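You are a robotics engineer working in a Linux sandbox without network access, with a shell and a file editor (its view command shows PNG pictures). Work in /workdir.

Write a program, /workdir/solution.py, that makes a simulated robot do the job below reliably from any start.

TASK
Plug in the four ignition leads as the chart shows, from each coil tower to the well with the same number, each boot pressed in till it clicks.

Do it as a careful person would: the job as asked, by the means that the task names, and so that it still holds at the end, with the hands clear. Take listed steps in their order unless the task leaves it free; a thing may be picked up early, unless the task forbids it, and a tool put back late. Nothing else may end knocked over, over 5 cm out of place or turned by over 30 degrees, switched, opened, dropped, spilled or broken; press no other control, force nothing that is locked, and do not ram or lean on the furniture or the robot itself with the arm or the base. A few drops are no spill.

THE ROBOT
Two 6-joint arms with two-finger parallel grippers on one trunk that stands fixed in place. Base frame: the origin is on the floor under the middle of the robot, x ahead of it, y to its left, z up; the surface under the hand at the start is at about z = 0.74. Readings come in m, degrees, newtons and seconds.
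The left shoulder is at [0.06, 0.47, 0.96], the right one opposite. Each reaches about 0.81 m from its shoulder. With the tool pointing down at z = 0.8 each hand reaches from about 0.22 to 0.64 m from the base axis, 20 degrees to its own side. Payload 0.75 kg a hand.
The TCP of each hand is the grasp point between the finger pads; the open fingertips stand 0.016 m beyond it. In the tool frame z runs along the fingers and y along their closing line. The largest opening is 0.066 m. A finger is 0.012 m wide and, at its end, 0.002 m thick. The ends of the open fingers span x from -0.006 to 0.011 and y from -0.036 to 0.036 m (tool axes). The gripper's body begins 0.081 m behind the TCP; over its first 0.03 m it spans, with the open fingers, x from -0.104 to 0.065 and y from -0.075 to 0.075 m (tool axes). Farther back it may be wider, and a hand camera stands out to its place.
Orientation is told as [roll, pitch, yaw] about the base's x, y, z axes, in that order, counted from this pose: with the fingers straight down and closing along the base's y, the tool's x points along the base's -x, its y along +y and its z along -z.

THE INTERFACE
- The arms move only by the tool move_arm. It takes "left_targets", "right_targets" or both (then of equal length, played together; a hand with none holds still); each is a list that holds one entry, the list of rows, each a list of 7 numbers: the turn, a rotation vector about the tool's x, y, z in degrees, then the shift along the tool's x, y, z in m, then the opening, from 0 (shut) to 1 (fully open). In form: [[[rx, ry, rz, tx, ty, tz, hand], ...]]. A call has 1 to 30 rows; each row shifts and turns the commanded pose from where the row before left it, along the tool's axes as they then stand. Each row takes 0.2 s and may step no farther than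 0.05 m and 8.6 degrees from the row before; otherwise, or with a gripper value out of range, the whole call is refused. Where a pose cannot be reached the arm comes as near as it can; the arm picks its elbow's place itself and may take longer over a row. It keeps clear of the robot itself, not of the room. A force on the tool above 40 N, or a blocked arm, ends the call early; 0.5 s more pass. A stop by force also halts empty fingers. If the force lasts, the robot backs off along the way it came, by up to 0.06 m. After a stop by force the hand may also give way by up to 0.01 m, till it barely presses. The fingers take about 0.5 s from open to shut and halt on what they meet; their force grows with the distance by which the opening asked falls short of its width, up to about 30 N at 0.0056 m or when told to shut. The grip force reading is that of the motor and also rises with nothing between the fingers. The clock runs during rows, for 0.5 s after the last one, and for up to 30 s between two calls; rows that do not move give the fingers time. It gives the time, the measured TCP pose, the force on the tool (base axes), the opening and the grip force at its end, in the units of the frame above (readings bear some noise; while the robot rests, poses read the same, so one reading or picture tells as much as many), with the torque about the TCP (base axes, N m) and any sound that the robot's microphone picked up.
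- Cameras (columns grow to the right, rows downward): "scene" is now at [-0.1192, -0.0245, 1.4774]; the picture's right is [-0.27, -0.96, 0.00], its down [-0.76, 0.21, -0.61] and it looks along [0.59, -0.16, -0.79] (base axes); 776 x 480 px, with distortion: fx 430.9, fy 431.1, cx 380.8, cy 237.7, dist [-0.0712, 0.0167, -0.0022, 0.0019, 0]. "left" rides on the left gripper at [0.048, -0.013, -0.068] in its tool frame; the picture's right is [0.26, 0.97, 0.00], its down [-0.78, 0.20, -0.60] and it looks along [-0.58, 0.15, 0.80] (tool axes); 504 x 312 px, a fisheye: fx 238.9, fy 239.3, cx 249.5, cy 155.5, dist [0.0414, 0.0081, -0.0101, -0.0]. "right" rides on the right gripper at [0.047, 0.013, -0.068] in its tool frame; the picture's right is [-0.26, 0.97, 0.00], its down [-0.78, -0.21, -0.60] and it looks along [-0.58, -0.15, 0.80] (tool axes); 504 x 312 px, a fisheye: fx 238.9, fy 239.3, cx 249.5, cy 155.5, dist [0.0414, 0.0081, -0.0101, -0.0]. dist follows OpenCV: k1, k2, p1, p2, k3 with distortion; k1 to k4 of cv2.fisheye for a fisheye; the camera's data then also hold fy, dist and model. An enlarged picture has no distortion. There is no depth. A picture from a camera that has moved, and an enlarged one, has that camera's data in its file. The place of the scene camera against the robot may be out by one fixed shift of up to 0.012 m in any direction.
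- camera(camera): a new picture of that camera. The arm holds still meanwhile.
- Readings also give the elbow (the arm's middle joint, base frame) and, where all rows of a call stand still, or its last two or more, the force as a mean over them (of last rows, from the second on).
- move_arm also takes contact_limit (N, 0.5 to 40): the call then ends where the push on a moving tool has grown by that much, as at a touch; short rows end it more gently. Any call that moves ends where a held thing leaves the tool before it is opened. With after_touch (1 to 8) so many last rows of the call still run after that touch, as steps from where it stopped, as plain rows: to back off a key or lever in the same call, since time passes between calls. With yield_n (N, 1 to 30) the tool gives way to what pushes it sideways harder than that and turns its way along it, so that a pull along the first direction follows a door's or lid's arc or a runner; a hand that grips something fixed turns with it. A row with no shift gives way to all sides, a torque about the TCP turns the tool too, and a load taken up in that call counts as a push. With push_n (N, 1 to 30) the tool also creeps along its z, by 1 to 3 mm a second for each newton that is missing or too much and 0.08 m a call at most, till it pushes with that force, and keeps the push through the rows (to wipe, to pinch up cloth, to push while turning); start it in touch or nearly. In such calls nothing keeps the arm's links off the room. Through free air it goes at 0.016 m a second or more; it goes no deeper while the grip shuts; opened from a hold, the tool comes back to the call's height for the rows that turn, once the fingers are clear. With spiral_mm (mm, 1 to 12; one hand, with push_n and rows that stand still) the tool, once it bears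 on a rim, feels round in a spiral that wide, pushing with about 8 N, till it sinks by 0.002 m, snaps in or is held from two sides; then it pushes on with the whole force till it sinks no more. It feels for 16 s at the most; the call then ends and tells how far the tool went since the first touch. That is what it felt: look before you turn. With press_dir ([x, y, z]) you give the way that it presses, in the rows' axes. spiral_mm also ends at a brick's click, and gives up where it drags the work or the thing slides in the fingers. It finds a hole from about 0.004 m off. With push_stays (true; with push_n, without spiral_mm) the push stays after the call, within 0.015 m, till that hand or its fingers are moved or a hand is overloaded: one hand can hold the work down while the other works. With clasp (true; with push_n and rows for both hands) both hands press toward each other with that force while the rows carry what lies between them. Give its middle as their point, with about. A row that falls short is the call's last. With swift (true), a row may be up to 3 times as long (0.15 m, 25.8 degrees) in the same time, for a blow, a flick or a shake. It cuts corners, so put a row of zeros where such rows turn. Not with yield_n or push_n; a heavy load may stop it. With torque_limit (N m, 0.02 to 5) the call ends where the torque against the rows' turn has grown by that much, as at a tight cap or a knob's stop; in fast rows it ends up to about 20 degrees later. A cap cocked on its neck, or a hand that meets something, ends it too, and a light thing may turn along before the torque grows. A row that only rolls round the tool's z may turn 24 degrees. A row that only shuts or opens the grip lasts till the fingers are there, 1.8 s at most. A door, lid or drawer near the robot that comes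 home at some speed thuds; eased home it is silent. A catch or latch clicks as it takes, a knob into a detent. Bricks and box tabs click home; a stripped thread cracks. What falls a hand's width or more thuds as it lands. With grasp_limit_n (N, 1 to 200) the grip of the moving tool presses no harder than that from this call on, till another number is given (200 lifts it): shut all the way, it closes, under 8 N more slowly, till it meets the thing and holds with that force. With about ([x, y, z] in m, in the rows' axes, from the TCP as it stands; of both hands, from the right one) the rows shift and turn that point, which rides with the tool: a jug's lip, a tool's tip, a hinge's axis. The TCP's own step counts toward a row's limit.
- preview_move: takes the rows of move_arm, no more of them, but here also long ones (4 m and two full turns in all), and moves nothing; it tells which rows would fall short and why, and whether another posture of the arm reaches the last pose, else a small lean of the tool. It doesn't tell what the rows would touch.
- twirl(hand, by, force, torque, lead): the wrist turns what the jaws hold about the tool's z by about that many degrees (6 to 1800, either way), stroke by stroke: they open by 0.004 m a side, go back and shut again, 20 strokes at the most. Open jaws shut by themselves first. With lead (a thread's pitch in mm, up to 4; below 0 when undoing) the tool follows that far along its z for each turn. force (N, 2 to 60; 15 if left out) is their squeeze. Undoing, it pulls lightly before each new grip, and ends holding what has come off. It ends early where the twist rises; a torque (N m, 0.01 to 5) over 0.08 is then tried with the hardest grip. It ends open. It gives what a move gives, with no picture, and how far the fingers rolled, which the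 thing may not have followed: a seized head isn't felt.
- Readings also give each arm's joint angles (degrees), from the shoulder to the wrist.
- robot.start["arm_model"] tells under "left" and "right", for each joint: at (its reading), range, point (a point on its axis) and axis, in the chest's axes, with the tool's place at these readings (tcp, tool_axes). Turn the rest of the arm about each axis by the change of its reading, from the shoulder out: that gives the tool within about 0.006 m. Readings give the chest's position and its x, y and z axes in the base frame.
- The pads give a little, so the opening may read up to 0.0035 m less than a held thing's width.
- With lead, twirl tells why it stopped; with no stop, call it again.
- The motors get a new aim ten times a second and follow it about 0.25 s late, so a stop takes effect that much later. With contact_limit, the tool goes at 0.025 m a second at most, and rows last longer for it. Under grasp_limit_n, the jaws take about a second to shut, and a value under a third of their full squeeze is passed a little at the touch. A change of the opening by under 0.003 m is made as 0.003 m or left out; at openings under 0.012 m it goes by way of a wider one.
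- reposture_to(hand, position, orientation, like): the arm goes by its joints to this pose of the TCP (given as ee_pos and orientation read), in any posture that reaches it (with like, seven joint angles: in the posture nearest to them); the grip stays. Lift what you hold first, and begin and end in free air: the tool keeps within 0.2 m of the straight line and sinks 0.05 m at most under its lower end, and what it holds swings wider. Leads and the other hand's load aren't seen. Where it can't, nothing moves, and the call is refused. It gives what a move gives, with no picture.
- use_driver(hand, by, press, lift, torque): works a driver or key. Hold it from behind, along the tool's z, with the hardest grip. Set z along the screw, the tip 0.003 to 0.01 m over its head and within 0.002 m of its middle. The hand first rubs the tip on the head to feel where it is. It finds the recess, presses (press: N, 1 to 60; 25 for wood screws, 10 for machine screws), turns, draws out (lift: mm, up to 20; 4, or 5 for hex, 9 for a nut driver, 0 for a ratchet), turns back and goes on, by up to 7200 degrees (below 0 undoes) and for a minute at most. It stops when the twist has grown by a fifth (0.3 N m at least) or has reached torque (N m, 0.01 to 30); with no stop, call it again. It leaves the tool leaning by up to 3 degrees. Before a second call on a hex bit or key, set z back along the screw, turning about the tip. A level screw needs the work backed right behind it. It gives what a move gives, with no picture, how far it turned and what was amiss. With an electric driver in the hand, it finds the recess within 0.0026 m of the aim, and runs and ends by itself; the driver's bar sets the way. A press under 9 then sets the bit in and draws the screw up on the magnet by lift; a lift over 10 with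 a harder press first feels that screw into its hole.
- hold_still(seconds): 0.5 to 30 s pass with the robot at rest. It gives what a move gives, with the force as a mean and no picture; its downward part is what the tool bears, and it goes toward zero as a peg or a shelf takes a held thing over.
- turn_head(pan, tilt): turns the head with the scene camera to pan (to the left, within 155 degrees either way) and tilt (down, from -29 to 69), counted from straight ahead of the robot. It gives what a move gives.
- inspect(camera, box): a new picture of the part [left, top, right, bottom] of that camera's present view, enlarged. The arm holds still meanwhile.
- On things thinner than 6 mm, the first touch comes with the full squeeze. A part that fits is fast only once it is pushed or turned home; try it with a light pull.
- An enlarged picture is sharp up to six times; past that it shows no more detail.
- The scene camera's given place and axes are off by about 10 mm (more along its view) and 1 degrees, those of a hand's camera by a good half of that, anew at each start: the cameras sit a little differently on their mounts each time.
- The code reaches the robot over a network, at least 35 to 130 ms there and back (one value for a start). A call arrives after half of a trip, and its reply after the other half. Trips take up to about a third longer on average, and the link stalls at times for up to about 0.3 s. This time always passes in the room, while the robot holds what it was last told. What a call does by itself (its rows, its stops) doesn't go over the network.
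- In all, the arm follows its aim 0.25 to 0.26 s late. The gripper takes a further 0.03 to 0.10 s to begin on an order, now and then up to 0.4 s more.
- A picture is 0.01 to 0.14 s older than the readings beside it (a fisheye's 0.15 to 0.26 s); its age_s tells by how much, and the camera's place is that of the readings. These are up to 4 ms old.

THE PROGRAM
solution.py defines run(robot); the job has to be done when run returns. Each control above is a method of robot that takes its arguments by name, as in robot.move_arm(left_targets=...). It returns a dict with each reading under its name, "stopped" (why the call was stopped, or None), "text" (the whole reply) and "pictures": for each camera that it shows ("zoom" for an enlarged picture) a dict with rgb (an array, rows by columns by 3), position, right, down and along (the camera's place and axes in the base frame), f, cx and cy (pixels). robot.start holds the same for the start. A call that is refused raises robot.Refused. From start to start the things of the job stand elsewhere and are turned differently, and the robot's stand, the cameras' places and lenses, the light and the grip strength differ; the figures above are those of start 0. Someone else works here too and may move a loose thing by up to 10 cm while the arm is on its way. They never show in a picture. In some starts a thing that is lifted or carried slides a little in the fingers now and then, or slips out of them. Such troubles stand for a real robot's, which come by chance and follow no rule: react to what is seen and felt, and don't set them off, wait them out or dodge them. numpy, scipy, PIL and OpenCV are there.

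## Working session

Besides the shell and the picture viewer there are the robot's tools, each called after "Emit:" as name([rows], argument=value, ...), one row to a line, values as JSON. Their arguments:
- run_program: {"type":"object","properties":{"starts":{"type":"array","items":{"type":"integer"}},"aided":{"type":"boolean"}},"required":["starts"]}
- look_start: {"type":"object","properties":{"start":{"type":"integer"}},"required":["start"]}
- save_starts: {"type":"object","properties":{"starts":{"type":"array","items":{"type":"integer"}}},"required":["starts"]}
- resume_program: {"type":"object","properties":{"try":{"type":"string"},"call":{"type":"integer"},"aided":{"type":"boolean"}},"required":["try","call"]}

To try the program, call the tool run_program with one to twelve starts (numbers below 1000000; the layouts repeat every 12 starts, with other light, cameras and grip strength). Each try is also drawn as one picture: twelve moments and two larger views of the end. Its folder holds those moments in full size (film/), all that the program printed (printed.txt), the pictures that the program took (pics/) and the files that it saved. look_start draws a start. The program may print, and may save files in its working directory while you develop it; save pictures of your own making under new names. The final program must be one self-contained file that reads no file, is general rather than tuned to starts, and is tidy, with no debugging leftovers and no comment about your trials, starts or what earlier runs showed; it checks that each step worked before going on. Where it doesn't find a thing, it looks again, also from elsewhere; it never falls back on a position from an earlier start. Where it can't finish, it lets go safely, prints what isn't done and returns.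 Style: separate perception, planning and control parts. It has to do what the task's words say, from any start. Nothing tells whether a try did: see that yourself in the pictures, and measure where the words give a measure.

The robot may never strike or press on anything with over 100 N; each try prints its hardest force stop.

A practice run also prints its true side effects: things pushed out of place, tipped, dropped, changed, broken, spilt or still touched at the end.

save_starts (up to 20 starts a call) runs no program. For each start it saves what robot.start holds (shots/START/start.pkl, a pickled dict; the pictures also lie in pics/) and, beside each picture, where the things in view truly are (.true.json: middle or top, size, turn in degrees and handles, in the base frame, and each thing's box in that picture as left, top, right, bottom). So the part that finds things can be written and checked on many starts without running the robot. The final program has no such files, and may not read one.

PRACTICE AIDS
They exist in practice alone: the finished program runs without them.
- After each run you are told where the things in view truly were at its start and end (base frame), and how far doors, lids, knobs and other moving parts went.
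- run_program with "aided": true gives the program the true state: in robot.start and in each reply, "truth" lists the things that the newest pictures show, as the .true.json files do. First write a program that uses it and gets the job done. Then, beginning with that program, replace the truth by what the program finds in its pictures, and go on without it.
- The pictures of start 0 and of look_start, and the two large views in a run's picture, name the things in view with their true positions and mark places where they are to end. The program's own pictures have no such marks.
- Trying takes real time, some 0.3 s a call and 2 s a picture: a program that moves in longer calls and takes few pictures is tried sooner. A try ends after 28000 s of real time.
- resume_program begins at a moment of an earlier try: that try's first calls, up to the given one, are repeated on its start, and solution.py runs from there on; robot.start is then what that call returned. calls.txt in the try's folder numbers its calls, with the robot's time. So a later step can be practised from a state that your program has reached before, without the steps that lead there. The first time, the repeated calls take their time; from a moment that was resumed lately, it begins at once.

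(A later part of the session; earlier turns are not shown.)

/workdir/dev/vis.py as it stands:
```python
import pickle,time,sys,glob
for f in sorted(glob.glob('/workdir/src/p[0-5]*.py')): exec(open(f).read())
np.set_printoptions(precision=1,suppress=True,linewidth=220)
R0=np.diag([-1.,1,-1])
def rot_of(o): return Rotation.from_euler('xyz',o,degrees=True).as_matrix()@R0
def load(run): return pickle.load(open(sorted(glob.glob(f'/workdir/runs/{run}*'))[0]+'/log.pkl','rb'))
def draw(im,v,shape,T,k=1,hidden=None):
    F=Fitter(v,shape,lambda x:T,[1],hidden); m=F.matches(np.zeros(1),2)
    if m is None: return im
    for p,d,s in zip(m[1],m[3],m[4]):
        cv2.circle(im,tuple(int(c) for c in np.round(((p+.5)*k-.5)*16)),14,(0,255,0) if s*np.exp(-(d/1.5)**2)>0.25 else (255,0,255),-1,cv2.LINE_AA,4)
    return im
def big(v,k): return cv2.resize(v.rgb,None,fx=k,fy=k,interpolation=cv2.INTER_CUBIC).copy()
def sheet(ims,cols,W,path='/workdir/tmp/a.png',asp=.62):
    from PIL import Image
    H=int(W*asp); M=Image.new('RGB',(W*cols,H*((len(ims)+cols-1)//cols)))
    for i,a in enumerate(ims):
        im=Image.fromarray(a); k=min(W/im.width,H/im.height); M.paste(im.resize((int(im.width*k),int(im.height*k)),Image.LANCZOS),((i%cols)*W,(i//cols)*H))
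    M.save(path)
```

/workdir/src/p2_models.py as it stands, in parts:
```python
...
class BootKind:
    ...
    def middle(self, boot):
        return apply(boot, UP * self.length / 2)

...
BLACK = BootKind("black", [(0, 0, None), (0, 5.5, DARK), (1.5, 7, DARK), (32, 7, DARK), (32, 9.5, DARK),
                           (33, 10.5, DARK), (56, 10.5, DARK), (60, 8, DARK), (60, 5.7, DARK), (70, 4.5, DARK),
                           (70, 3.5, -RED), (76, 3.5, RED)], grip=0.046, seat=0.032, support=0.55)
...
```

```bash
cd /workdir && cut -c1-230 runs/022_start9/trace.txt | grep -v 'held_boot' | head -90
```

```text
[3] #0 find_engine sup 0.60 cost -294 [  1.2 -25.   -0.4]
[4] #1 fit_engine sup 0.76 cost -372 [ -0.7  -0.7  -0.5 -25.4  11.9  11.2]
[6] #2 fit_fingers sup 0.73 cost -45 [-0.3 -0.   0.4  0.4  3.6 -5.5]
[9] #3 fit_fingers sup 0.74 cost -45 [ 0.1 -0.1  0.  -3.6 -3.8 15.7]
[10] > fit_lead well 2 tower 2 t 19.8
[12] > pick right grey t 21.9
[25]    hold [ 0.9 -0.3  1.3] w 0.0112 
[27] > offer right left t 48.1
[30] > take_hanging left black t 58.7
[40]    tri [350.3 -29.3 866.1] [0.9 8.6] [360.5 -32.6 879.1] [ 0.6 11.9] [351.8 -10.8 884.9] [ 0.6 10.9]
[48]    hold [-1.1 -6.3  4.3] w 0.0133 
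[48] > carry well 2 tower 2 t 89.0
[52]    hold [-4.8 -1.8  3.2] w 0.0112 
[52] > plug well 2 t 97.8
[54]    hold [-1.8 -6.7  4.9] w 0.0133 
[54] #14 fit_engine sup 0.76 cost -38 [  1.1   1.4   2.6 -15.9   6.2 -10. ]
[57]    hold [-0.9 -6.8  4.5] w 0.0133 
[57] #15 fit_engine sup 0.57 cost -80 [ 1.  -0.2  0.6 -3.3  5.6  7.8]
[57] > line_up well 2 t 102.8
[63]    hold [-1.3 -6.7  3.6] w 0.0196 
[63] #16 fit_engine sup 0.59 cost -86 [-0.5 -0.3  0.3 -0.3 -0.2  2.8]
[94]    press well 2 2:7 2:14/5 14:8/6 17:11/7 19:12/9 20:15/4 21:20/3 22:19/9 28:18/10 30:22/5 30:28/7 30:28/5 30:34/4 29:20/5 29:6/6 29:1/1 drift [-1.5  2.8]
[96] > grip_higher well 2 t 143.4
[109]    press well 2 29:0 29:1/2 29:4/1 29:8/3 30:13/3 32:14/6* 32:11/5* 31:2/0* 31:0/1* drift [0.3 0.3]
[115] > plug tower 2 t 172.4
[118]    hold [-7.8 -2.   3.5] w 0.0112 
[118] #20 fit_engine sup 0.58 cost -112 [ 0.6  3.2 -1.1 -9.6 16.7 -2. ]
[121]    hold [-9.4 -2.6  3.6] w 0.0112 
[121] #21 fit_engine sup 0.55 cost -124 [-0.2  0.  -0.5  1.7  1.1  2.4]
[121] > line_up tower 2 t 179.2
[125]    hold [-7.6 -2.1  3.9] w 0.0164 
[125] #22 fit_engine sup 0.51 cost -98 [-0.2  0.3  0.2 -1.  -0.8 -0. ]
[150]    press tower 2 4:4 6:6/8 8:9/6 8:13/1 9:19/3 10:18/7 11:22/3 16:23/8* 16:13/8* 15:5/0* 15:0/3* drift [-0.8 -2.4]
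[157] > fit_lead well 3 tower 3 t 226.0
[159] > pick left grey t 227.6
[172]    hold [ 0.9 -0.6  2. ] w 0.0112 
[174] > offer left right t 251.6
[176] > take_hanging right black t 260.6
[183]    tri [342.9  38.3 882.2] [  2.4 -11.2] [336.7  32.5 889.7] [  4.2 -14.6] [342.   38.8 884.4] [  2.  -17.4]
[190]    hold [-1.8 -4.  -1.6] w 0.0133 
[190] > carry well 3 tower 3 t 283.2
[194]    hold [-5.3 -1.6  2.6] w 0.0112 
[194] > plug well 3 t 291.8
[196]    hold [-1.5 -4.1 -1.9] w 0.0129 
[196] #34 fit_engine sup 0.52 cost -58 [  2.4   3.9  -0.1 -11.3  21.5   1.5]
[200]    hold [-2.  -4.5 -2. ] w 0.0129 
[200] #35 fit_engine sup 0.48 cost -52 [ 0.1 -0.2  0.3  2.  -0.5 -2.8]
[200] > line_up well 3 t 297.6
[209]    hold [-4.2 -3.8 -3.1] w 0.0192 
[209] #36 fit_engine sup 0.52 cost -53 [-0.   0.  -0.   0.2 -1.2 -0.9]
[214]    hold [-0.5 -4.2 -2.9] w 0.0192 
[214] #37 fit_engine sup 0.52 cost -41 [ 0.  -0.1  0.3  0.6 -0.9  1.7]
[223]    hold [-1.2 -4.2 -2.7] w 0.0192 
[223] #38 fit_engine sup 0.55 cost -47 [-0.4 -0.1 -0.1 -0.2 -0.3 -1.2]
[287]    press well 3 7:3 10:2/3 13:6/4 16:9/6 17:14/4 20:16/3 21:20/2 23:19/9 26:21/7 28:21/10 29:23/12 30:26/6 30:34/2 29:18/6 29:6/4 29:3/6 drift [-0.3 -2.4]
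[289] > grip_higher well 3 t 387.0
[303]    press well 3 29:-0 29:1/3 29:4/3 29:8/1 29:11/2 30:14/1 31:17/5* 31:10/1* 31:0/1* 31:1/0* drift [ 0.2 -0. ]
[310] > plug tower 3 t 419.8
[313]    hold [-4.5 -1.2  2.2] w 0.0112 
[313] #42 fit_engine sup 0.22 cost -50 [  0.9  -1.5   1.8  10.5 -12.2   3.1]
[313] SETBACK the left camera does not make out the engine
[313] > recover well 3 t 423.0
[318]   travel left [  42.   24.  105.   93.   32. -115.] err 19/2 2.3s
[319]    hold [-4.7 -1.4  2.4] w 0.0112 
[319] > fit_lead well 3 tower 3 t 430.4
[319] > plug tower 3 t 430.4
[323]    hold [-4.1 -1.3  2.6] w 0.0112 
[323] #45 fit_engine sup 0.22 cost -50 [  1.2  -1.6   2.1  10.2 -13.8   4.8]
[323] SETBACK the left camera does not make out the engine
[323] > recover well 3 t 433.5
[329]    hold [-4.3 -1.3  2.7] w 0.0112 
[329] > fit_lead well 3 tower 3 t 439.7
[329] > plug tower 3 t 439.7
[332]    hold [-4.7 -1.4  2.5] w 0.0112 
[332] #48 fit_engine sup 0.21 cost -47 [  0.9  -1.5   1.4   9.6 -11.3   4.6]
[332] SETBACK the left camera does not make out the engine
[332] > recover well 3 t 442.0
[337]   travel left [  42.   24.  105.   91.   32. -112.] err 18/2 1.0s
[338]    hold [-4.8 -1.2  2.4] w 0.0112 
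[338] > fit_lead well 3 tower 3 t 448.2
[338] > plug tower 3 t 448.2
[342]    hold [-4.2 -1.1  2.8] w 0.0112 
[342] #51 fit_engine sup 0.21 cost -49 [  1.   -1.5   1.5  10.  -13.3   4.2]
[342] SETBACK the left camera does not make out the engine
[343] END t 451.2
```

```bash
cd /workdir && cut -c1-230 runs/022_start2/trace.txt | tail -n +8 | head -60
```

```text
[25]    hold [ 0.1 -2.9  1.3] w 0.0108 
[27] > offer right left t 47.7
[29] > take_hanging left black t 57.4
[36]    tri [404.9 -18.2 889.6] [-1.7 13.8] [406.4  -5.7 887.1] [ 1.  12.3] [405.9  -7.9 890.2] [-0.8 15.2]
[43] #11 held_boot sup 0.57 cost -59 [  2.7 -10.5   2.6  -1.2   0.6   4.1]
[43]    hold [10.5 -0.2  2.6] w 0.0111 
[43] > carry well 2 tower 2 t 81.0
[44]   travel left [  43.   14.  104.   95.   28. -104.] err 17/2 right [ 40.  13.  82.  14.  65. -37.] err 8/1 3.1s
[45]   travel right [ 18.   9.  97.  59.  50. -84.] err 10/1 left [ 42.  43.  36.  11.  56. -11.] err 18/1 3.5s
[47] #12 held_boot sup 0.59 cost -52 [-0.1  8.   2.4 -2.1  0.2  2.7]
[47]    hold [-7.9 -3.6  3.2] w 0.0109 
[47] > plug well 2 t 90.4
[51] #13 held_boot sup 0.76 cost -81 [-0.7  9.  12.4  1.6 -6.1 62.6]
[51]    hold [ 1.5  3.5 15.7] w 0.0111 POOR
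[51] SETBACK the black boot has slid in the fingers
[51] > recover well 2 t 93.5
[54]   travel left [ 43.  42.  49.  12.  46. -13.] err 10/1 right [ 18.  14. 102.  65.  45. -93.] err 16/2 2.8s
[55] #15 held_boot sup 0.77 cost -87 [ 0.   0.7  0.6 -0.6 -0.7 67.4]
[55]    hold [ 0.8  4.  16.4] w 0.0111 POOR
[56] #16 held_boot sup 0.60 cost -55 [-0.4  0.5  0.1 -0.1  0.1  3.6]
[56]    hold [-8.4 -3.7  3.3] w 0.0109 
[56] > fit_lead well 2 tower 2 t 99.0
[56] > offer right left t 99.0
[59] > take_hanging left black t 105.9
[66]    tri [404.2 -19.  903.7] [-2.6 13.2] [406.4  -7.3 901. ] [-0.  11.1] [404.9  -7.2 904.7] [-1.7 13.8]
[73] #20 held_boot sup 0.66 cost -69 [ -0.4  -1.8  12.3  -0.1   4.1 -21.6]
[73]    hold [ 1.8 -3.7 12.4] w 0.0127 POOR
[73] > offer right left t 125.2
[76] > take_hanging left black t 129.2
[83]    tri [405.  -16.4 903.7] [-2.6 13.3] [407.8  -5.9 900.7] [-0.  11.2] [405.8  -4.8 904.6] [-1.8 14. ]
[91] SETBACK the fingers did not close on the black boot
[91] > recover well 2 t 150.9
[100] #25 held_boot sup 0.62 cost -57 [-0.2  0.9 -0.9  0.2 -0.3  1. ]
[100]    hold [-9.3 -3.4  2.4] w 0.0109 
[100] > fit_lead well 2 tower 2 t 167.6
[100] > offer right left t 167.6
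[102] > take_hanging left black t 173.9
[109]    tri [406.  -22.3 900.7] [-2.5 13.4] [408.1 -11.4 897.6] [ 0.3 11.2] [406.8 -11.7 901.3] [-1.6 14.2]
[116] SETBACK the fingers did not close on the black boot
[116] > recover well 2 t 198.6
[125] #30 held_boot sup 0.61 cost -57 [-0.2  0.   0.2 -0.  -0.  -2.8]
[125]    hold [-9.3 -3.4  2.6] w 0.0109 
[125] > fit_lead well 2 tower 2 t 215.3
[125] > offer right left t 215.3
[127] > take_hanging left black t 221.6
[134]    tri [408.3 -19.  890.1] [-1.5 13.8] [410.3  -6.4 887.5] [ 1.  11.8] [409.3  -8.  891.1] [-0.7 14.7]
[141] SETBACK the fingers did not close on the black boot
[142] END t 246.4
```

```bash
cd /workdir && python3 dev/show.py 022_start2 4 480 8 9 10 11 17 18 19 20 21 22 23 24; python3 - <<'E'
exec(open('/workdir/dev/vis.py').read())
log=load('022_start2')
for j in (8,9,10,11,17,18,19,20,21,22,23,24):
    e=log[j]; l=e['last']
    print(j,[(t['centre'],t.get('tilt')) for t in e['truth'] if t['name']=='long plug boot' and t['centre'][2]>.78],l['left_ee_pos'],np.round(l['left_joint angles']),[(f'{f["support"]:.2f}',BLACK.middle(f['pose'])*1000) for f in e['fits'][-1:]])
E
```

```text
8 [([0.399, -0.008, 0.887], 15)] [0.425, 0.1051, 0.9859] [ 30.  17.   0.  96.  59.  53. -88.] [('0.40', array([397.5, -82.7, 871. ]))]
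9 [([0.399, -0.008, 0.887], 15)] [0.3748, 0.0523, 0.9369] [  47.   14.    0.  117.  120.   19. -122.] [('0.68', array([406.4,  -5.7, 887.1]))]
10 [([0.399, -0.008, 0.887], 15)] [0.3962, 0.0229, 0.9108] [  43.   27.    0.  112.  130.   38. -143.] [('0.64', array([406.8,  -3.5, 889.8]))]
11 [([0.407, -0.026, 0.888], 16)] [0.4055, 0.0035, 0.9069] [  45.   30.    0.  106.  128.   34. -141.] [('0.57', array([407.7,  -8.4, 892. ]))]
17 [([0.398, -0.009, 0.901], 14)] [0.4229, 0.1109, 0.9853] [ 29.  16.   0.  98.  59.  53. -88.] [('0.40', array([ 395.1, -111.7,  883.8]))]
18 [([0.398, -0.009, 0.901], 14)] [0.3732, 0.053, 0.9451] [  47.   13.    0.  117.  113.   17. -114.] [('0.67', array([406.4,  -7.3, 901. ]))]
19 [([0.398, -0.009, 0.901], 14)] [0.3957, 0.0235, 0.9269] [  44.   24.    0.  111.  127.   35. -140.] [('0.59', array([406.3,  -5.4, 902.7]))]
20 [([0.404, -0.022, 0.905], 15)] [0.4042, 0.0018, 0.9177] [  45.   28.    0.  106.  125.   32. -138.] [('0.66', array([409.5, -16.4, 907.5]))]
21 [([0.399, -0.007, 0.9], 15)] [0.4241, 0.1113, 0.9831] [ 29.  16.   0.  98.  59.  53. -88.] [('0.42', array([398.2, -83. , 890.9]))]
22 [([0.399, -0.007, 0.9], 15)] [0.3747, 0.0564, 0.9454] [  46.   13.    0.  117.  111.   18. -113.] [('0.69', array([407.8,  -5.9, 900.7]))]
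23 [([0.399, -0.007, 0.9], 15)] [0.3972, 0.0268, 0.9264] [  43.   24.    0.  112.  126.   35. -141.] [('0.65', array([407.2,  -3.6, 902.3]))]
24 [([0.408, -0.025, 0.908], 17)] [0.4057, 0.0029, 0.9151] [  45.   28.    0.  106.  125.   32. -138.] []
```

View /workdir/tmp/a.png

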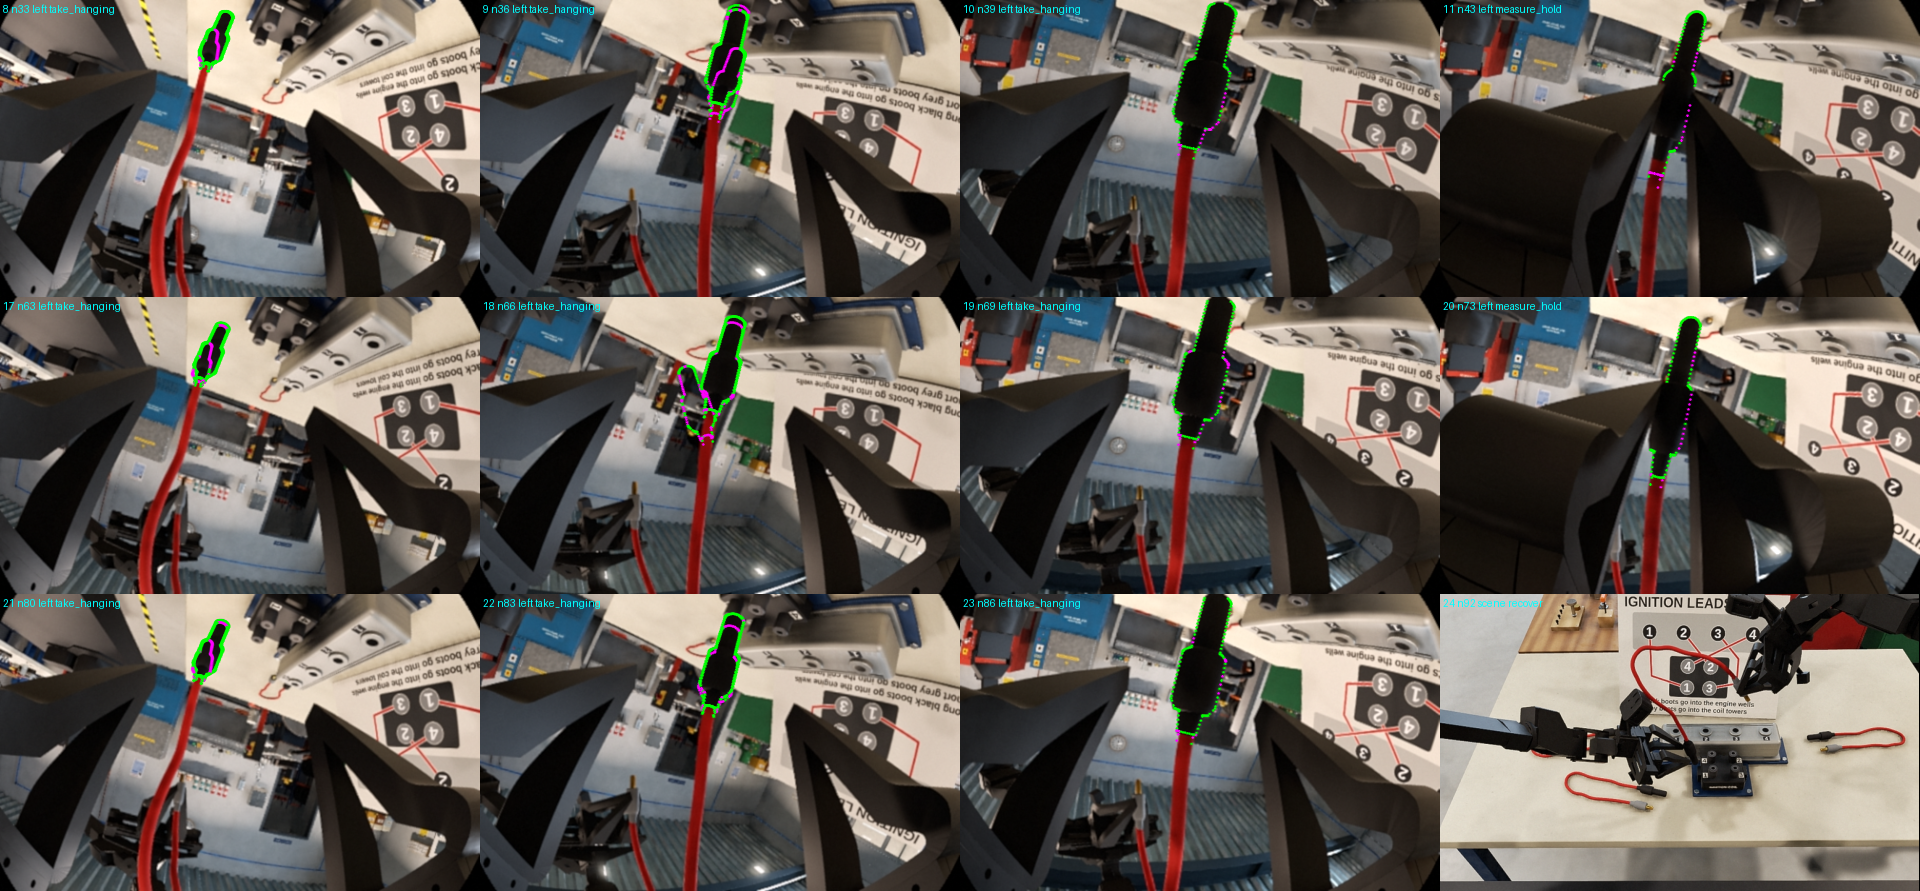

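```bash
cd /workdir; wc -l src/*.py; cat src/p0_geometry.py src/p1_fit.py src/p2_models.py
```

```text
   83 src/p0_geometry.py
  226 src/p1_fit.py
  124 src/p2_models.py
  170 src/p3_find.py
  173 src/p4_plan.py
  198 src/p6_control.py
  438 src/p7_job.py
 1412 total
"""Plugs four ignition leads from the coil towers into the wells with the same number.

For each lead one hand picks the grey boot off the table and holds it up, and the other hand
takes the hanging black boot. Each boot is then measured in the fingers and against the engine
with the hand's camera, set over its socket and pressed in until the snap is heard.
"""
import itertools
from collections import namedtuple

import cv2
import numpy as np
from scipy.spatial.transform import Rotation

# ======================================================================================
# Geometry
# ======================================================================================

TABLE = 0.74
EX, EY, UP = np.eye(3)


def norm(v):
    return np.linalg.norm(v, axis=-1)


def unit(v):
    v = np.asarray(v, float)
    return v / (norm(v)[..., None] + 1e-12)


def flat(v):
    return np.asarray(v, float) * [1, 1, 0]


def wrap(degrees):
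    return (degrees + 180) % 360 - 180


def angle(a, b):
    return np.degrees(np.arccos(np.clip(unit(a) @ unit(b), -1, 1)))


def turn(vector):
    """Rotation matrix of a rotation vector in degrees."""
    return cv2.Rodrigues(np.radians(np.asarray(vector, float)))[0]


def turn_of(R):
    """Rotation vector, in degrees, of a rotation matrix."""
    return Rotation.from_matrix(R).as_rotvec(degrees=True)


def frame(z, x):
    """Rotation whose third axis is z and whose first axis is as near to x as can be."""
    z = unit(z)
    y = unit(np.cross(z, x))
    return np.column_stack([np.cross(y, z), y, z])


def pose(R=np.eye(3), p=(0, 0, 0)):
    T = np.eye(4)
    T[:3, :3], T[:3, 3] = R, p
    return T


def inverse(T):
    return pose(T[:3, :3].T, -T[:3, :3].T @ T[:3, 3])


def apply(T, points):
    return np.asarray(points, float) @ T[:3, :3].T + T[:3, 3]


def shifted(T, shift):
    return pose(T[:3, :3], T[:3, 3] + shift)


def nudge(x, about=(0, 0, 0)):
    """Small motion: a turn x[:3] (degrees) about a point, then a shift x[3:6]."""
    R = turn(x[:3])
    return pose(R, about - R @ about + x[3:6])


# ======================================================================================
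# Perception: cameras and the fitting of outlines to pictures
# ======================================================================================

# How brightness, redness and yellowness change from inside an outline to outside it.
DARK, BRIGHT, BLUE = np.array([[1.7, 0, 0], [-1.7, 0, 0], [1.2, 0, 0.4]])
RED, GOLD, ANY = np.array([[0, -0.6, 0], [0, 0, -0.8], [0, 0, 0]])

Outline = namedtuple("Outline", "point tangent outward contrast")
Fit = namedtuple("Fit", "pose x support cost")


def join(outlines):
    return Outline(*map(np.concatenate, zip(*outlines)))


def select(outline, keep):
    return Outline(*(part[keep] for part in outline))


def piece(point, tangent, outward, contrast):
    point = np.atleast_2d(point)
    return Outline(point, *(np.broadcast_to(v, point.shape) for v in (tangent, outward, contrast)))


def segment(a, b, outward, contrast, spacing=0.003):
    a, b = np.asarray(a, float), np.asarray(b, float)
    n = max(int(norm(b - a) / spacing), 1)
    return piece(a + np.outer((np.arange(n) + 0.5) / n, b - a), unit(b - a), outward, contrast)


def circle(centre, radius, contrast, n=16):
    a = np.arange(n) * 2 * np.pi / n
    outward = np.column_stack([np.cos(a), np.sin(a), 0 * a])
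    return piece(centre + radius * outward, np.cross(UP, outward), outward, contrast)


def rectangle(centre, half, contrast):
    return join([segment(centre + (n - t) * half, centre + (n + t) * half, n, contrast)
                 for n, t in ((EX, EY), (-EX, EY), (EY, EX), (-EY, EX))])


def behind_boxes(eye, points, boxes):
    """Which points are hidden from the eye by boxes given as (low corner, high corner)."""
    ray = points - eye + 1e-9
    hidden = np.zeros(len(points), bool)
    for low, high in boxes:
        a, b = (low - eye) / ray, (high - eye) / ray
        enter, leave = np.minimum(a, b).max(1), np.maximum(a, b).min(1)
        hidden |= (enter < leave) & (enter < 0.99) & (leave > 0)
    return hidden


class View:
    """A picture with the model and the place of its camera."""

    def __init__(self, picture):
        self.rgb = np.asarray(picture["rgb"])
        self.size = np.array(self.rgb.shape[1::-1])
        self.focal = np.array([picture["f"], picture.get("fy", picture["f"])])
        self.centre = np.array([picture["cx"], picture["cy"]])
        self.fisheye = picture.get("model") == "fisheye"
        self.dist = np.asarray(picture.get("dist", np.zeros(5)), float)
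        u, _, vt = np.linalg.svd(np.column_stack([picture[k] for k in ("right", "down", "along")]))
        self.pose = pose(u @ vt, picture["position"])
        self.smooth = cv2.GaussianBlur(self.rgb.astype(np.float32), (0, 0), 0.7)
        self._slopes = {}

    def pixels(self, points):
        """Pixels of points given in the camera's frame."""
        x, y, z = np.moveaxis(np.asarray(points, float), -1, 0)
        if self.fisheye:
            r = np.hypot(x, y) + 1e-12
            t = np.minimum(np.arctan2(r, z), 1.45)
            gain = t * np.polyval([*self.dist[::-1], 1], t * t) / r
            a, b = x * gain, y * gain
        else:
            k1, k2, p1, p2, k3 = self.dist
            a, b = x / np.maximum(z, 1e-3), y / np.maximum(z, 1e-3)
            r2 = np.minimum(a * a + b * b, 4)
            gain = np.polyval([k3, k2, k1, 1], r2)
            a, b = (a * gain + 2 * p1 * a * b + p2 * (r2 + 2 * a * a),
                    b * gain + 2 * p2 * a * b + p1 * (r2 + 2 * b * b))
        return np.stack([a, b], -1) * self.focal + self.centre

    def project(self, points):
        """Pixels of points given in the base frame."""
        return self.pixels(apply(inverse(self.pose), points))

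    def rays(self, pixels):
        """Directions of pixels in the base frame."""
        pixels = np.asarray(pixels, float)
        m = (pixels - self.centre) / self.focal
        for _ in range(8):
            r = norm(m)[..., None] + 1e-9
            ray = np.concatenate([m * np.sin(r) / r, np.cos(r)] if self.fisheye else [m, r * 0 + 1], -1)
            m = m + (pixels - self.pixels(ray)) / self.focal
        return unit(ray) @ self.pose[:3, :3].T

    def at_height(self, pixels, z):
        ray, eye = self.rays(pixels), self.pose[:3, 3]
        return eye + ray * ((z - eye[2]) / ray[..., 2:])

    def shows(self, pixels, margin=3):
        inside = ((pixels > margin) & (pixels < self.size - 1 - margin)).all(-1)
        return inside & (norm((pixels - self.centre) / self.focal) < 1.08) if self.fisheye else inside

    @staticmethod
    def sample(image, pixels):
        grid = pixels.reshape(len(pixels), -1, 2).astype(np.float32)
        values = cv2.remap(image, grid, None, cv2.INTER_LINEAR)
        return values.reshape(pixels.shape[:-1] + image.shape[2:])

    def slopes(self, blur):
        """Gradients of brightness, redness and yellowness along the columns and the rows."""
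        if blur not in self._slopes:
            r, g, b = cv2.split(cv2.GaussianBlur(self.rgb.astype(np.float32), (0, 0), blur))
            light = (r + g + b) / 3
            image = cv2.merge([light, np.log((r + 25) / (g + 25)), np.log((g + 25) / (b + 25))])
            gain = np.full_like(image, (blur + 0.6) / 32)
            gain[..., 0] /= cv2.GaussianBlur(light, (0, 0), 5) + 40
            self._slopes[blur] = [cv2.Scharr(image, -1, *order) * gain for order in ((1, 0), (0, 1))]
        return self._slopes[blur]

    def edge_strength(self, pixels, normal, contrast, blur):
        """Strength, 0 to 1, of the wanted edge of each outline point at several pixels."""
        gx, gy = (self.sample(g, pixels) for g in self.slopes(blur))
        nx, ny = normal[:, :1, None], normal[:, 1:, None]

        def change(slope):
            return np.where(contrast.any(1)[:, None], np.einsum("nkc,nc->nk", slope, contrast),
                            norm(slope * [1.2, 1, 2]))

        strength = np.maximum(change(gx * nx + gy * ny) - 0.3 * np.abs(change(gy * nx - gx * ny)), 0)
        return strength / (strength + 0.08)


class Fitter:
    """Fits a shape to a view.

    shape(eye) gives the outline that an eye in the shape's own frame sees, and place(x) the
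    shape's pose in the base frame. The parameters x are expected near 0, within about spread.
    hidden(points), for points in the base frame, tells which of them something else covers.
    """

    def __init__(self, view, shape, place, spread, hidden=None):
        self.view, self.shape, self.place, self.hidden = view, shape, place, hidden
        self.spread = np.asarray(spread, float)
        self.to_camera = inverse(view.pose)

    def pixels(self, x, points):
        return self.view.pixels(apply(self.to_camera @ self.place(x), points))

    def contour(self, x):
        """The visible outline with its pixels and their outward normals."""
        T = self.place(x)
        outline = self.shape(apply(np.linalg.inv(T), self.view.pose[:3, 3]))
        pixels = self.pixels(x, outline.point)
        along = self.pixels(x, outline.point + 2e-4 * outline.tangent) - pixels
        out = self.pixels(x, outline.point + 2e-4 * outline.outward) - pixels
        normal = unit(along[:, ::-1] * [1, -1])
        normal *= np.sign((normal * out).sum(1))[:, None]
        keep = self.view.shows(pixels)
        if self.hidden:
            keep &= ~self.hidden(apply(T, outline.point))
        return select(outline, keep), pixels[keep], normal[keep]

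    def solve(self, x, points, normal, target, weight, tolerance):
        """Robust least squares that brings the points onto their target lines."""
        for _ in range(3):
            now = self.pixels(x, points)
            error = ((target - now) * normal).sum(1)
            J = np.column_stack([((self.pixels(x + step, points) - now) * normal).sum(1) * 100
                                 for step in np.diag(self.spread) / 100])
            w = weight / (1 + (error / tolerance) ** 2) / max(tolerance, 1) ** 2
            x = x + self.spread * np.linalg.solve(J.T @ (J * w[:, None]) + np.eye(len(x)),
                                                  J.T @ (w * error) - x / self.spread)
        return x

    def matches(self, x, reach):
        """For each outline point, the best edge within reach along its normal."""
        outline, pixels, normal = self.contour(x)
        if len(pixels) < 8:
            return None
        steps = np.arange(-reach - 0.5, reach + 0.6, 0.5)
        strength = self.view.edge_strength(pixels[:, None] + normal[:, None] * steps[:, None], normal,
                                           outline.contrast, 0.7 if reach < 5 else 1.3)
        before, mid, after = strength[:, :-2], strength[:, 1:-1], strength[:, 2:]
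        merit = mid * ((mid >= before) & (mid > after)) * np.exp(-(steps[1:-1] / reach) ** 2)
        best = np.arange(len(pixels)), merit.argmax(1)
        bend = np.minimum(before[best] + after[best] - 2 * mid[best], -1e-6)
        offset = steps[1:-1][best[1]] + np.clip(0.25 * (before[best] - after[best]) / bend, -0.5, 0.5)
        return outline, pixels, normal, offset, mid[best] * (merit[best] > 0)

    def refine(self, x, reaches=(8, 6, 4, 3, 2, 2)):
        for reach in reaches:
            found = self.matches(x, reach)
            if found is None:
                return Fit(self.place(x), x, 0, np.inf)
            outline, pixels, normal, offset, strength = found
            x = self.solve(x, outline.point, normal, pixels + normal * offset[:, None], strength, reach / 3)
        support = strength * np.exp(-(offset / 1.5) ** 2)
        return Fit(self.place(x), x, support.mean(), ((x / self.spread) ** 2).sum() / 2 - support.sum())

    def slide(self, x, reach):
        """Slides the outline over the picture; gives the two best places as (score, x, shift)."""
        outline, pixels, normal = self.contour(x)
        if len(pixels) < 8:
            return []
        steps = np.arange(-reach, reach + 1, 2.0)
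        shifts = np.stack(np.meshgrid(steps, steps), -1).reshape(-1, 2)
        score = self.view.edge_strength(pixels[:, None] + shifts, normal, outline.contrast, 2.0).mean(0)
        first = score.argmax()
        second = (score * (norm(shifts - shifts[first]) > 8)).argmax()
        return [(score[i], x, shifts[i]) for i in (first, second)]

    def search(self, guesses, reach, keep=6):
        """The best fit from some guesses of x, each of which may be off by reach pixels."""
        places = [p for x in guesses for p in self.slide(np.asarray(x, float), reach)]
        fits = [Fit(self.place(0 * self.spread), 0 * self.spread, 0, np.inf)]
        for _, x, shift in sorted(places, key=lambda p: -p[0])[:keep]:
            outline, pixels, normal = self.contour(x)
            fits.append(self.refine(self.solve(x, outline.point, normal, pixels + shift, 1000, 100)))
        return min(fits, key=lambda fit: fit.cost)


# ======================================================================================
# Perception: the shapes of the engine, the fingers and the boots
# ======================================================================================

# The engine's frame lies on the table under the middle of the wells, x away from the robot.
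WELLS = [np.array([0, y, 0.0726]) for y in (0.105, 0.035, -0.035, -0.105)]
TOWERS = [np.array([x, y, 0.0646]) for x in (-0.0663, -0.1103) for y in (0.024, -0.024)]
WELL_LABELS = [np.array([-0.0235, w[1], 0.0668]) for w in WELLS]
TOWER_LABELS = [np.array([t[0], 0.0399 * np.sign(t[1]), 0.0409]) for t in TOWERS]
PLATE = np.array([(x, y, 0) for x, y in [(0.047, 0.1648), (-0.0428, 0.1648), (-0.0428, 0.0676), (-0.14, 0.0676),
                                         (-0.14, -0.0676), (-0.0428, -0.0676), (-0.0428, -0.1648), (0.047, -0.1648)]])
ENGINE_BOXES = (
    [(np.array(low), np.array(high)) for low, high in [
        ((-0.031, -0.139, 0), (0.035, 0.139, 0.065)), ((-0.042, -0.146, 0), (0.046, 0.146, 0.009)),
        ((-0.123, -0.049, 0), (-0.053, 0.049, 0.040)), ((-0.102, -0.057, 0), (-0.074, 0.057, 0.032))]]
    + [(t - [0.009, 0.009, 0.03], t + [0.009, 0.009, -0.001]) for t in TOWERS]
    + [(w - [0.012, 0.012, 0.01], w + [0.012, 0.012, -0.001]) for w in WELLS])


def engine_outline(eye):
    parts = []
    for a, b in zip(PLATE, np.roll(PLATE, -1, 0)):
        outward = np.cross(unit(b - a), UP)
        lift = UP * (0 if (eye - a) @ outward > 0 else 0.0046)
        parts.append(segment(a + lift, b + lift, outward, BLUE, 0.004))
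    for well, label in zip(WELLS, WELL_LABELS):
        frame_of_label = rectangle(label, np.array([0.005, 0.0074, 0]), DARK)
        parts += [circle(well, 0.0072, DARK, 20), select(frame_of_label, frame_of_label.outward[:, 0] < 0.5)]
    for tower, label in zip(TOWERS, TOWER_LABELS):
        side = unit(np.cross(UP, eye - tower))
        parts += [circle(tower, 0.004, DARK, 12), circle(tower, 0.0094, ANY),
                  rectangle(label, np.array([0.0074, 0.0058, 0]), BRIGHT)]
        parts += [segment(tower + s * 0.0097 - UP * 0.002, tower + s * 0.0097 - UP * 0.015, s, DARK)
                  for s in (side, -side)]
    outline = join(parts)
    return select(outline, ~behind_boxes(eye, outline.point, ENGINE_BOXES))


def finger_outline(width):
    """The ends of both fingers as the hand's camera sees them, in the tool's frame."""
    parts = []
    for s in (1, -1):
        front, outer, back, inner = (np.array([x, s * (width / 2 + y), z]) for x, y, z in (
            (0.010, 0, 0.016), (0.0138, 0.0078, -0.004), (-0.0005, 0, 0.016), (-0.0076, 0, -0.02)))
        parts += [segment(front, outer, s * EY, DARK, 0.0018), segment(front, back, UP, DARK, 0.0013),
                  segment(back, inner, -s * EY, DARK)]
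    return join(parts)


def behind_fingers(eye, points, width):
    """Which points the fingers hide from the hand's camera, all in the tool's frame."""
    ray = points - eye
    crossing = eye + ray * ((0.010 - eye[0]) / np.minimum(ray[:, :1], -1e-6))
    beside = np.abs(crossing[:, 1]) - width / 2
    return (beside > -0.002) & (crossing[:, 2] < np.clip(0.019 - 1.1 * beside, -0.025, 0.019))


class BootKind:
    """A boot as a body of revolution; its frame lies in the tip, z toward the cable.

    The profile's rows are the distance from the tip and the radius, in mm, and the contrast of
    the face that ends there. grip is where the fingers take it, seat how deep it goes in, and
    support how well a picture has to bear out its outline.
    """

    def __init__(self, name, profile, grip, seat, support):
        self.name, self.grip, self.seat, self.support = name, grip, seat, support
        self.along, self.radii = np.array([row[:2] for row in profile]).T / 1000
        self.contrasts = [row[2] for row in profile[1:]]
        self.length, self.radius = self.along[-2], self.radii.max()

    def middle(self, boot):
        return apply(boot, UP * self.length / 2)

    def outline(self, eye):
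        toward = unit(flat(eye))
        side = np.cross(UP, toward)
        normals = unit(np.column_stack([np.diff(self.along), -np.diff(self.radii)]))
        # Each face is seen from its middle line round to this angle on either side.
        limits = np.arccos(np.clip(
            (self.radii[:-1] * normals[:, 0] - normals[:, 1] * (eye[2] - self.along[:-1]))
            / np.maximum(normals[:, 0] * norm(flat(eye)), 1e-9), -1, 1))

        def radial(a):
            return np.multiply.outer(np.cos(a), toward) + np.multiply.outer(np.sin(a), side)

        def arc(i, first, last, normal, contrast):
            n = int(abs(last - first) * self.radii[i] / 0.001 + 0.5)
            out = radial(first + (last - first) * (np.arange(n) + 0.5) / max(n, 1))
            return piece(out * self.radii[i] + UP * self.along[i], np.cross(UP, out),
                         out * normal[0] + UP * normal[1], contrast)

        parts = []
        for (i, limit), s in itertools.product(enumerate(limits), (1, -1)):
            if 0 < limit < np.pi:
                out = radial(s * limit)
                a, b = (out * self.radii[k] + UP * self.along[k] for k in (i, i + 1))
                parts.append(segment(a, b, out * normals[i, 0] + UP * normals[i, 1], self.contrasts[i], 0.002))
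            if i == 0:
                continue
            (r0, z0), (r1, z1) = normals[i - 1], normals[i]
            if r0 * z1 - z0 * r1 > 0:
                parts.append(arc(i, s * limits[i - 1], s * limit, normals[i - 1] + normals[i], self.contrasts[i]))
            elif self.contrasts[i - 1] is not self.contrasts[i]:
                thin, outward = (i, -1) if r1 > r0 else (i - 1, 1)
                parts.append(arc(i, 0, s * min(limits[i - 1], limit), (0, outward), self.contrasts[thin]))
        outline = join(parts)
        # Leave out what the boot itself hides and what is seen against the same material.
        steps = np.arange(-0.021, 0.04, 0.002)
        ray = outline.point[:, None] + unit(eye - outline.point)[:, None] * steps[:, None]
        inside = norm(ray[..., :2]) < np.interp(ray[..., 2], self.along, self.radii, left=0, right=0) - 0.0003
        material = np.array(self.contrasts)[np.searchsorted(self.along[1:-1], ray[..., 2])]
        same = (material == outline.contrast[:, None]).all(-1)
        return select(outline, ~(inside & (same | (steps > 0.002))).any(1))


BLACK = BootKind("black", [(0, 0, None), (0, 5.5, DARK), (1.5, 7, DARK), (32, 7, DARK), (32, 9.5, DARK),
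                           (33, 10.5, DARK), (56, 10.5, DARK), (60, 8, DARK), (60, 5.7, DARK), (70, 4.5, DARK),
                           (70, 3.5, -RED), (76, 3.5, RED)], grip=0.046, seat=0.032, support=0.55)
GREY = BootKind("grey", [(0, 0, None), (0, 2.8, GOLD), (1.2, 4, GOLD), (15, 4, GOLD), (15, 8, ANY),
                         (16, 9, ANY), (38.5, 9, ANY), (43, 6.5, ANY), (43, 5.5, ANY), (53, 4.5, ANY),
                         (53, 3.5, -RED), (59, 3.5, RED)], grip=0.032, seat=0.015, support=0.36)
```

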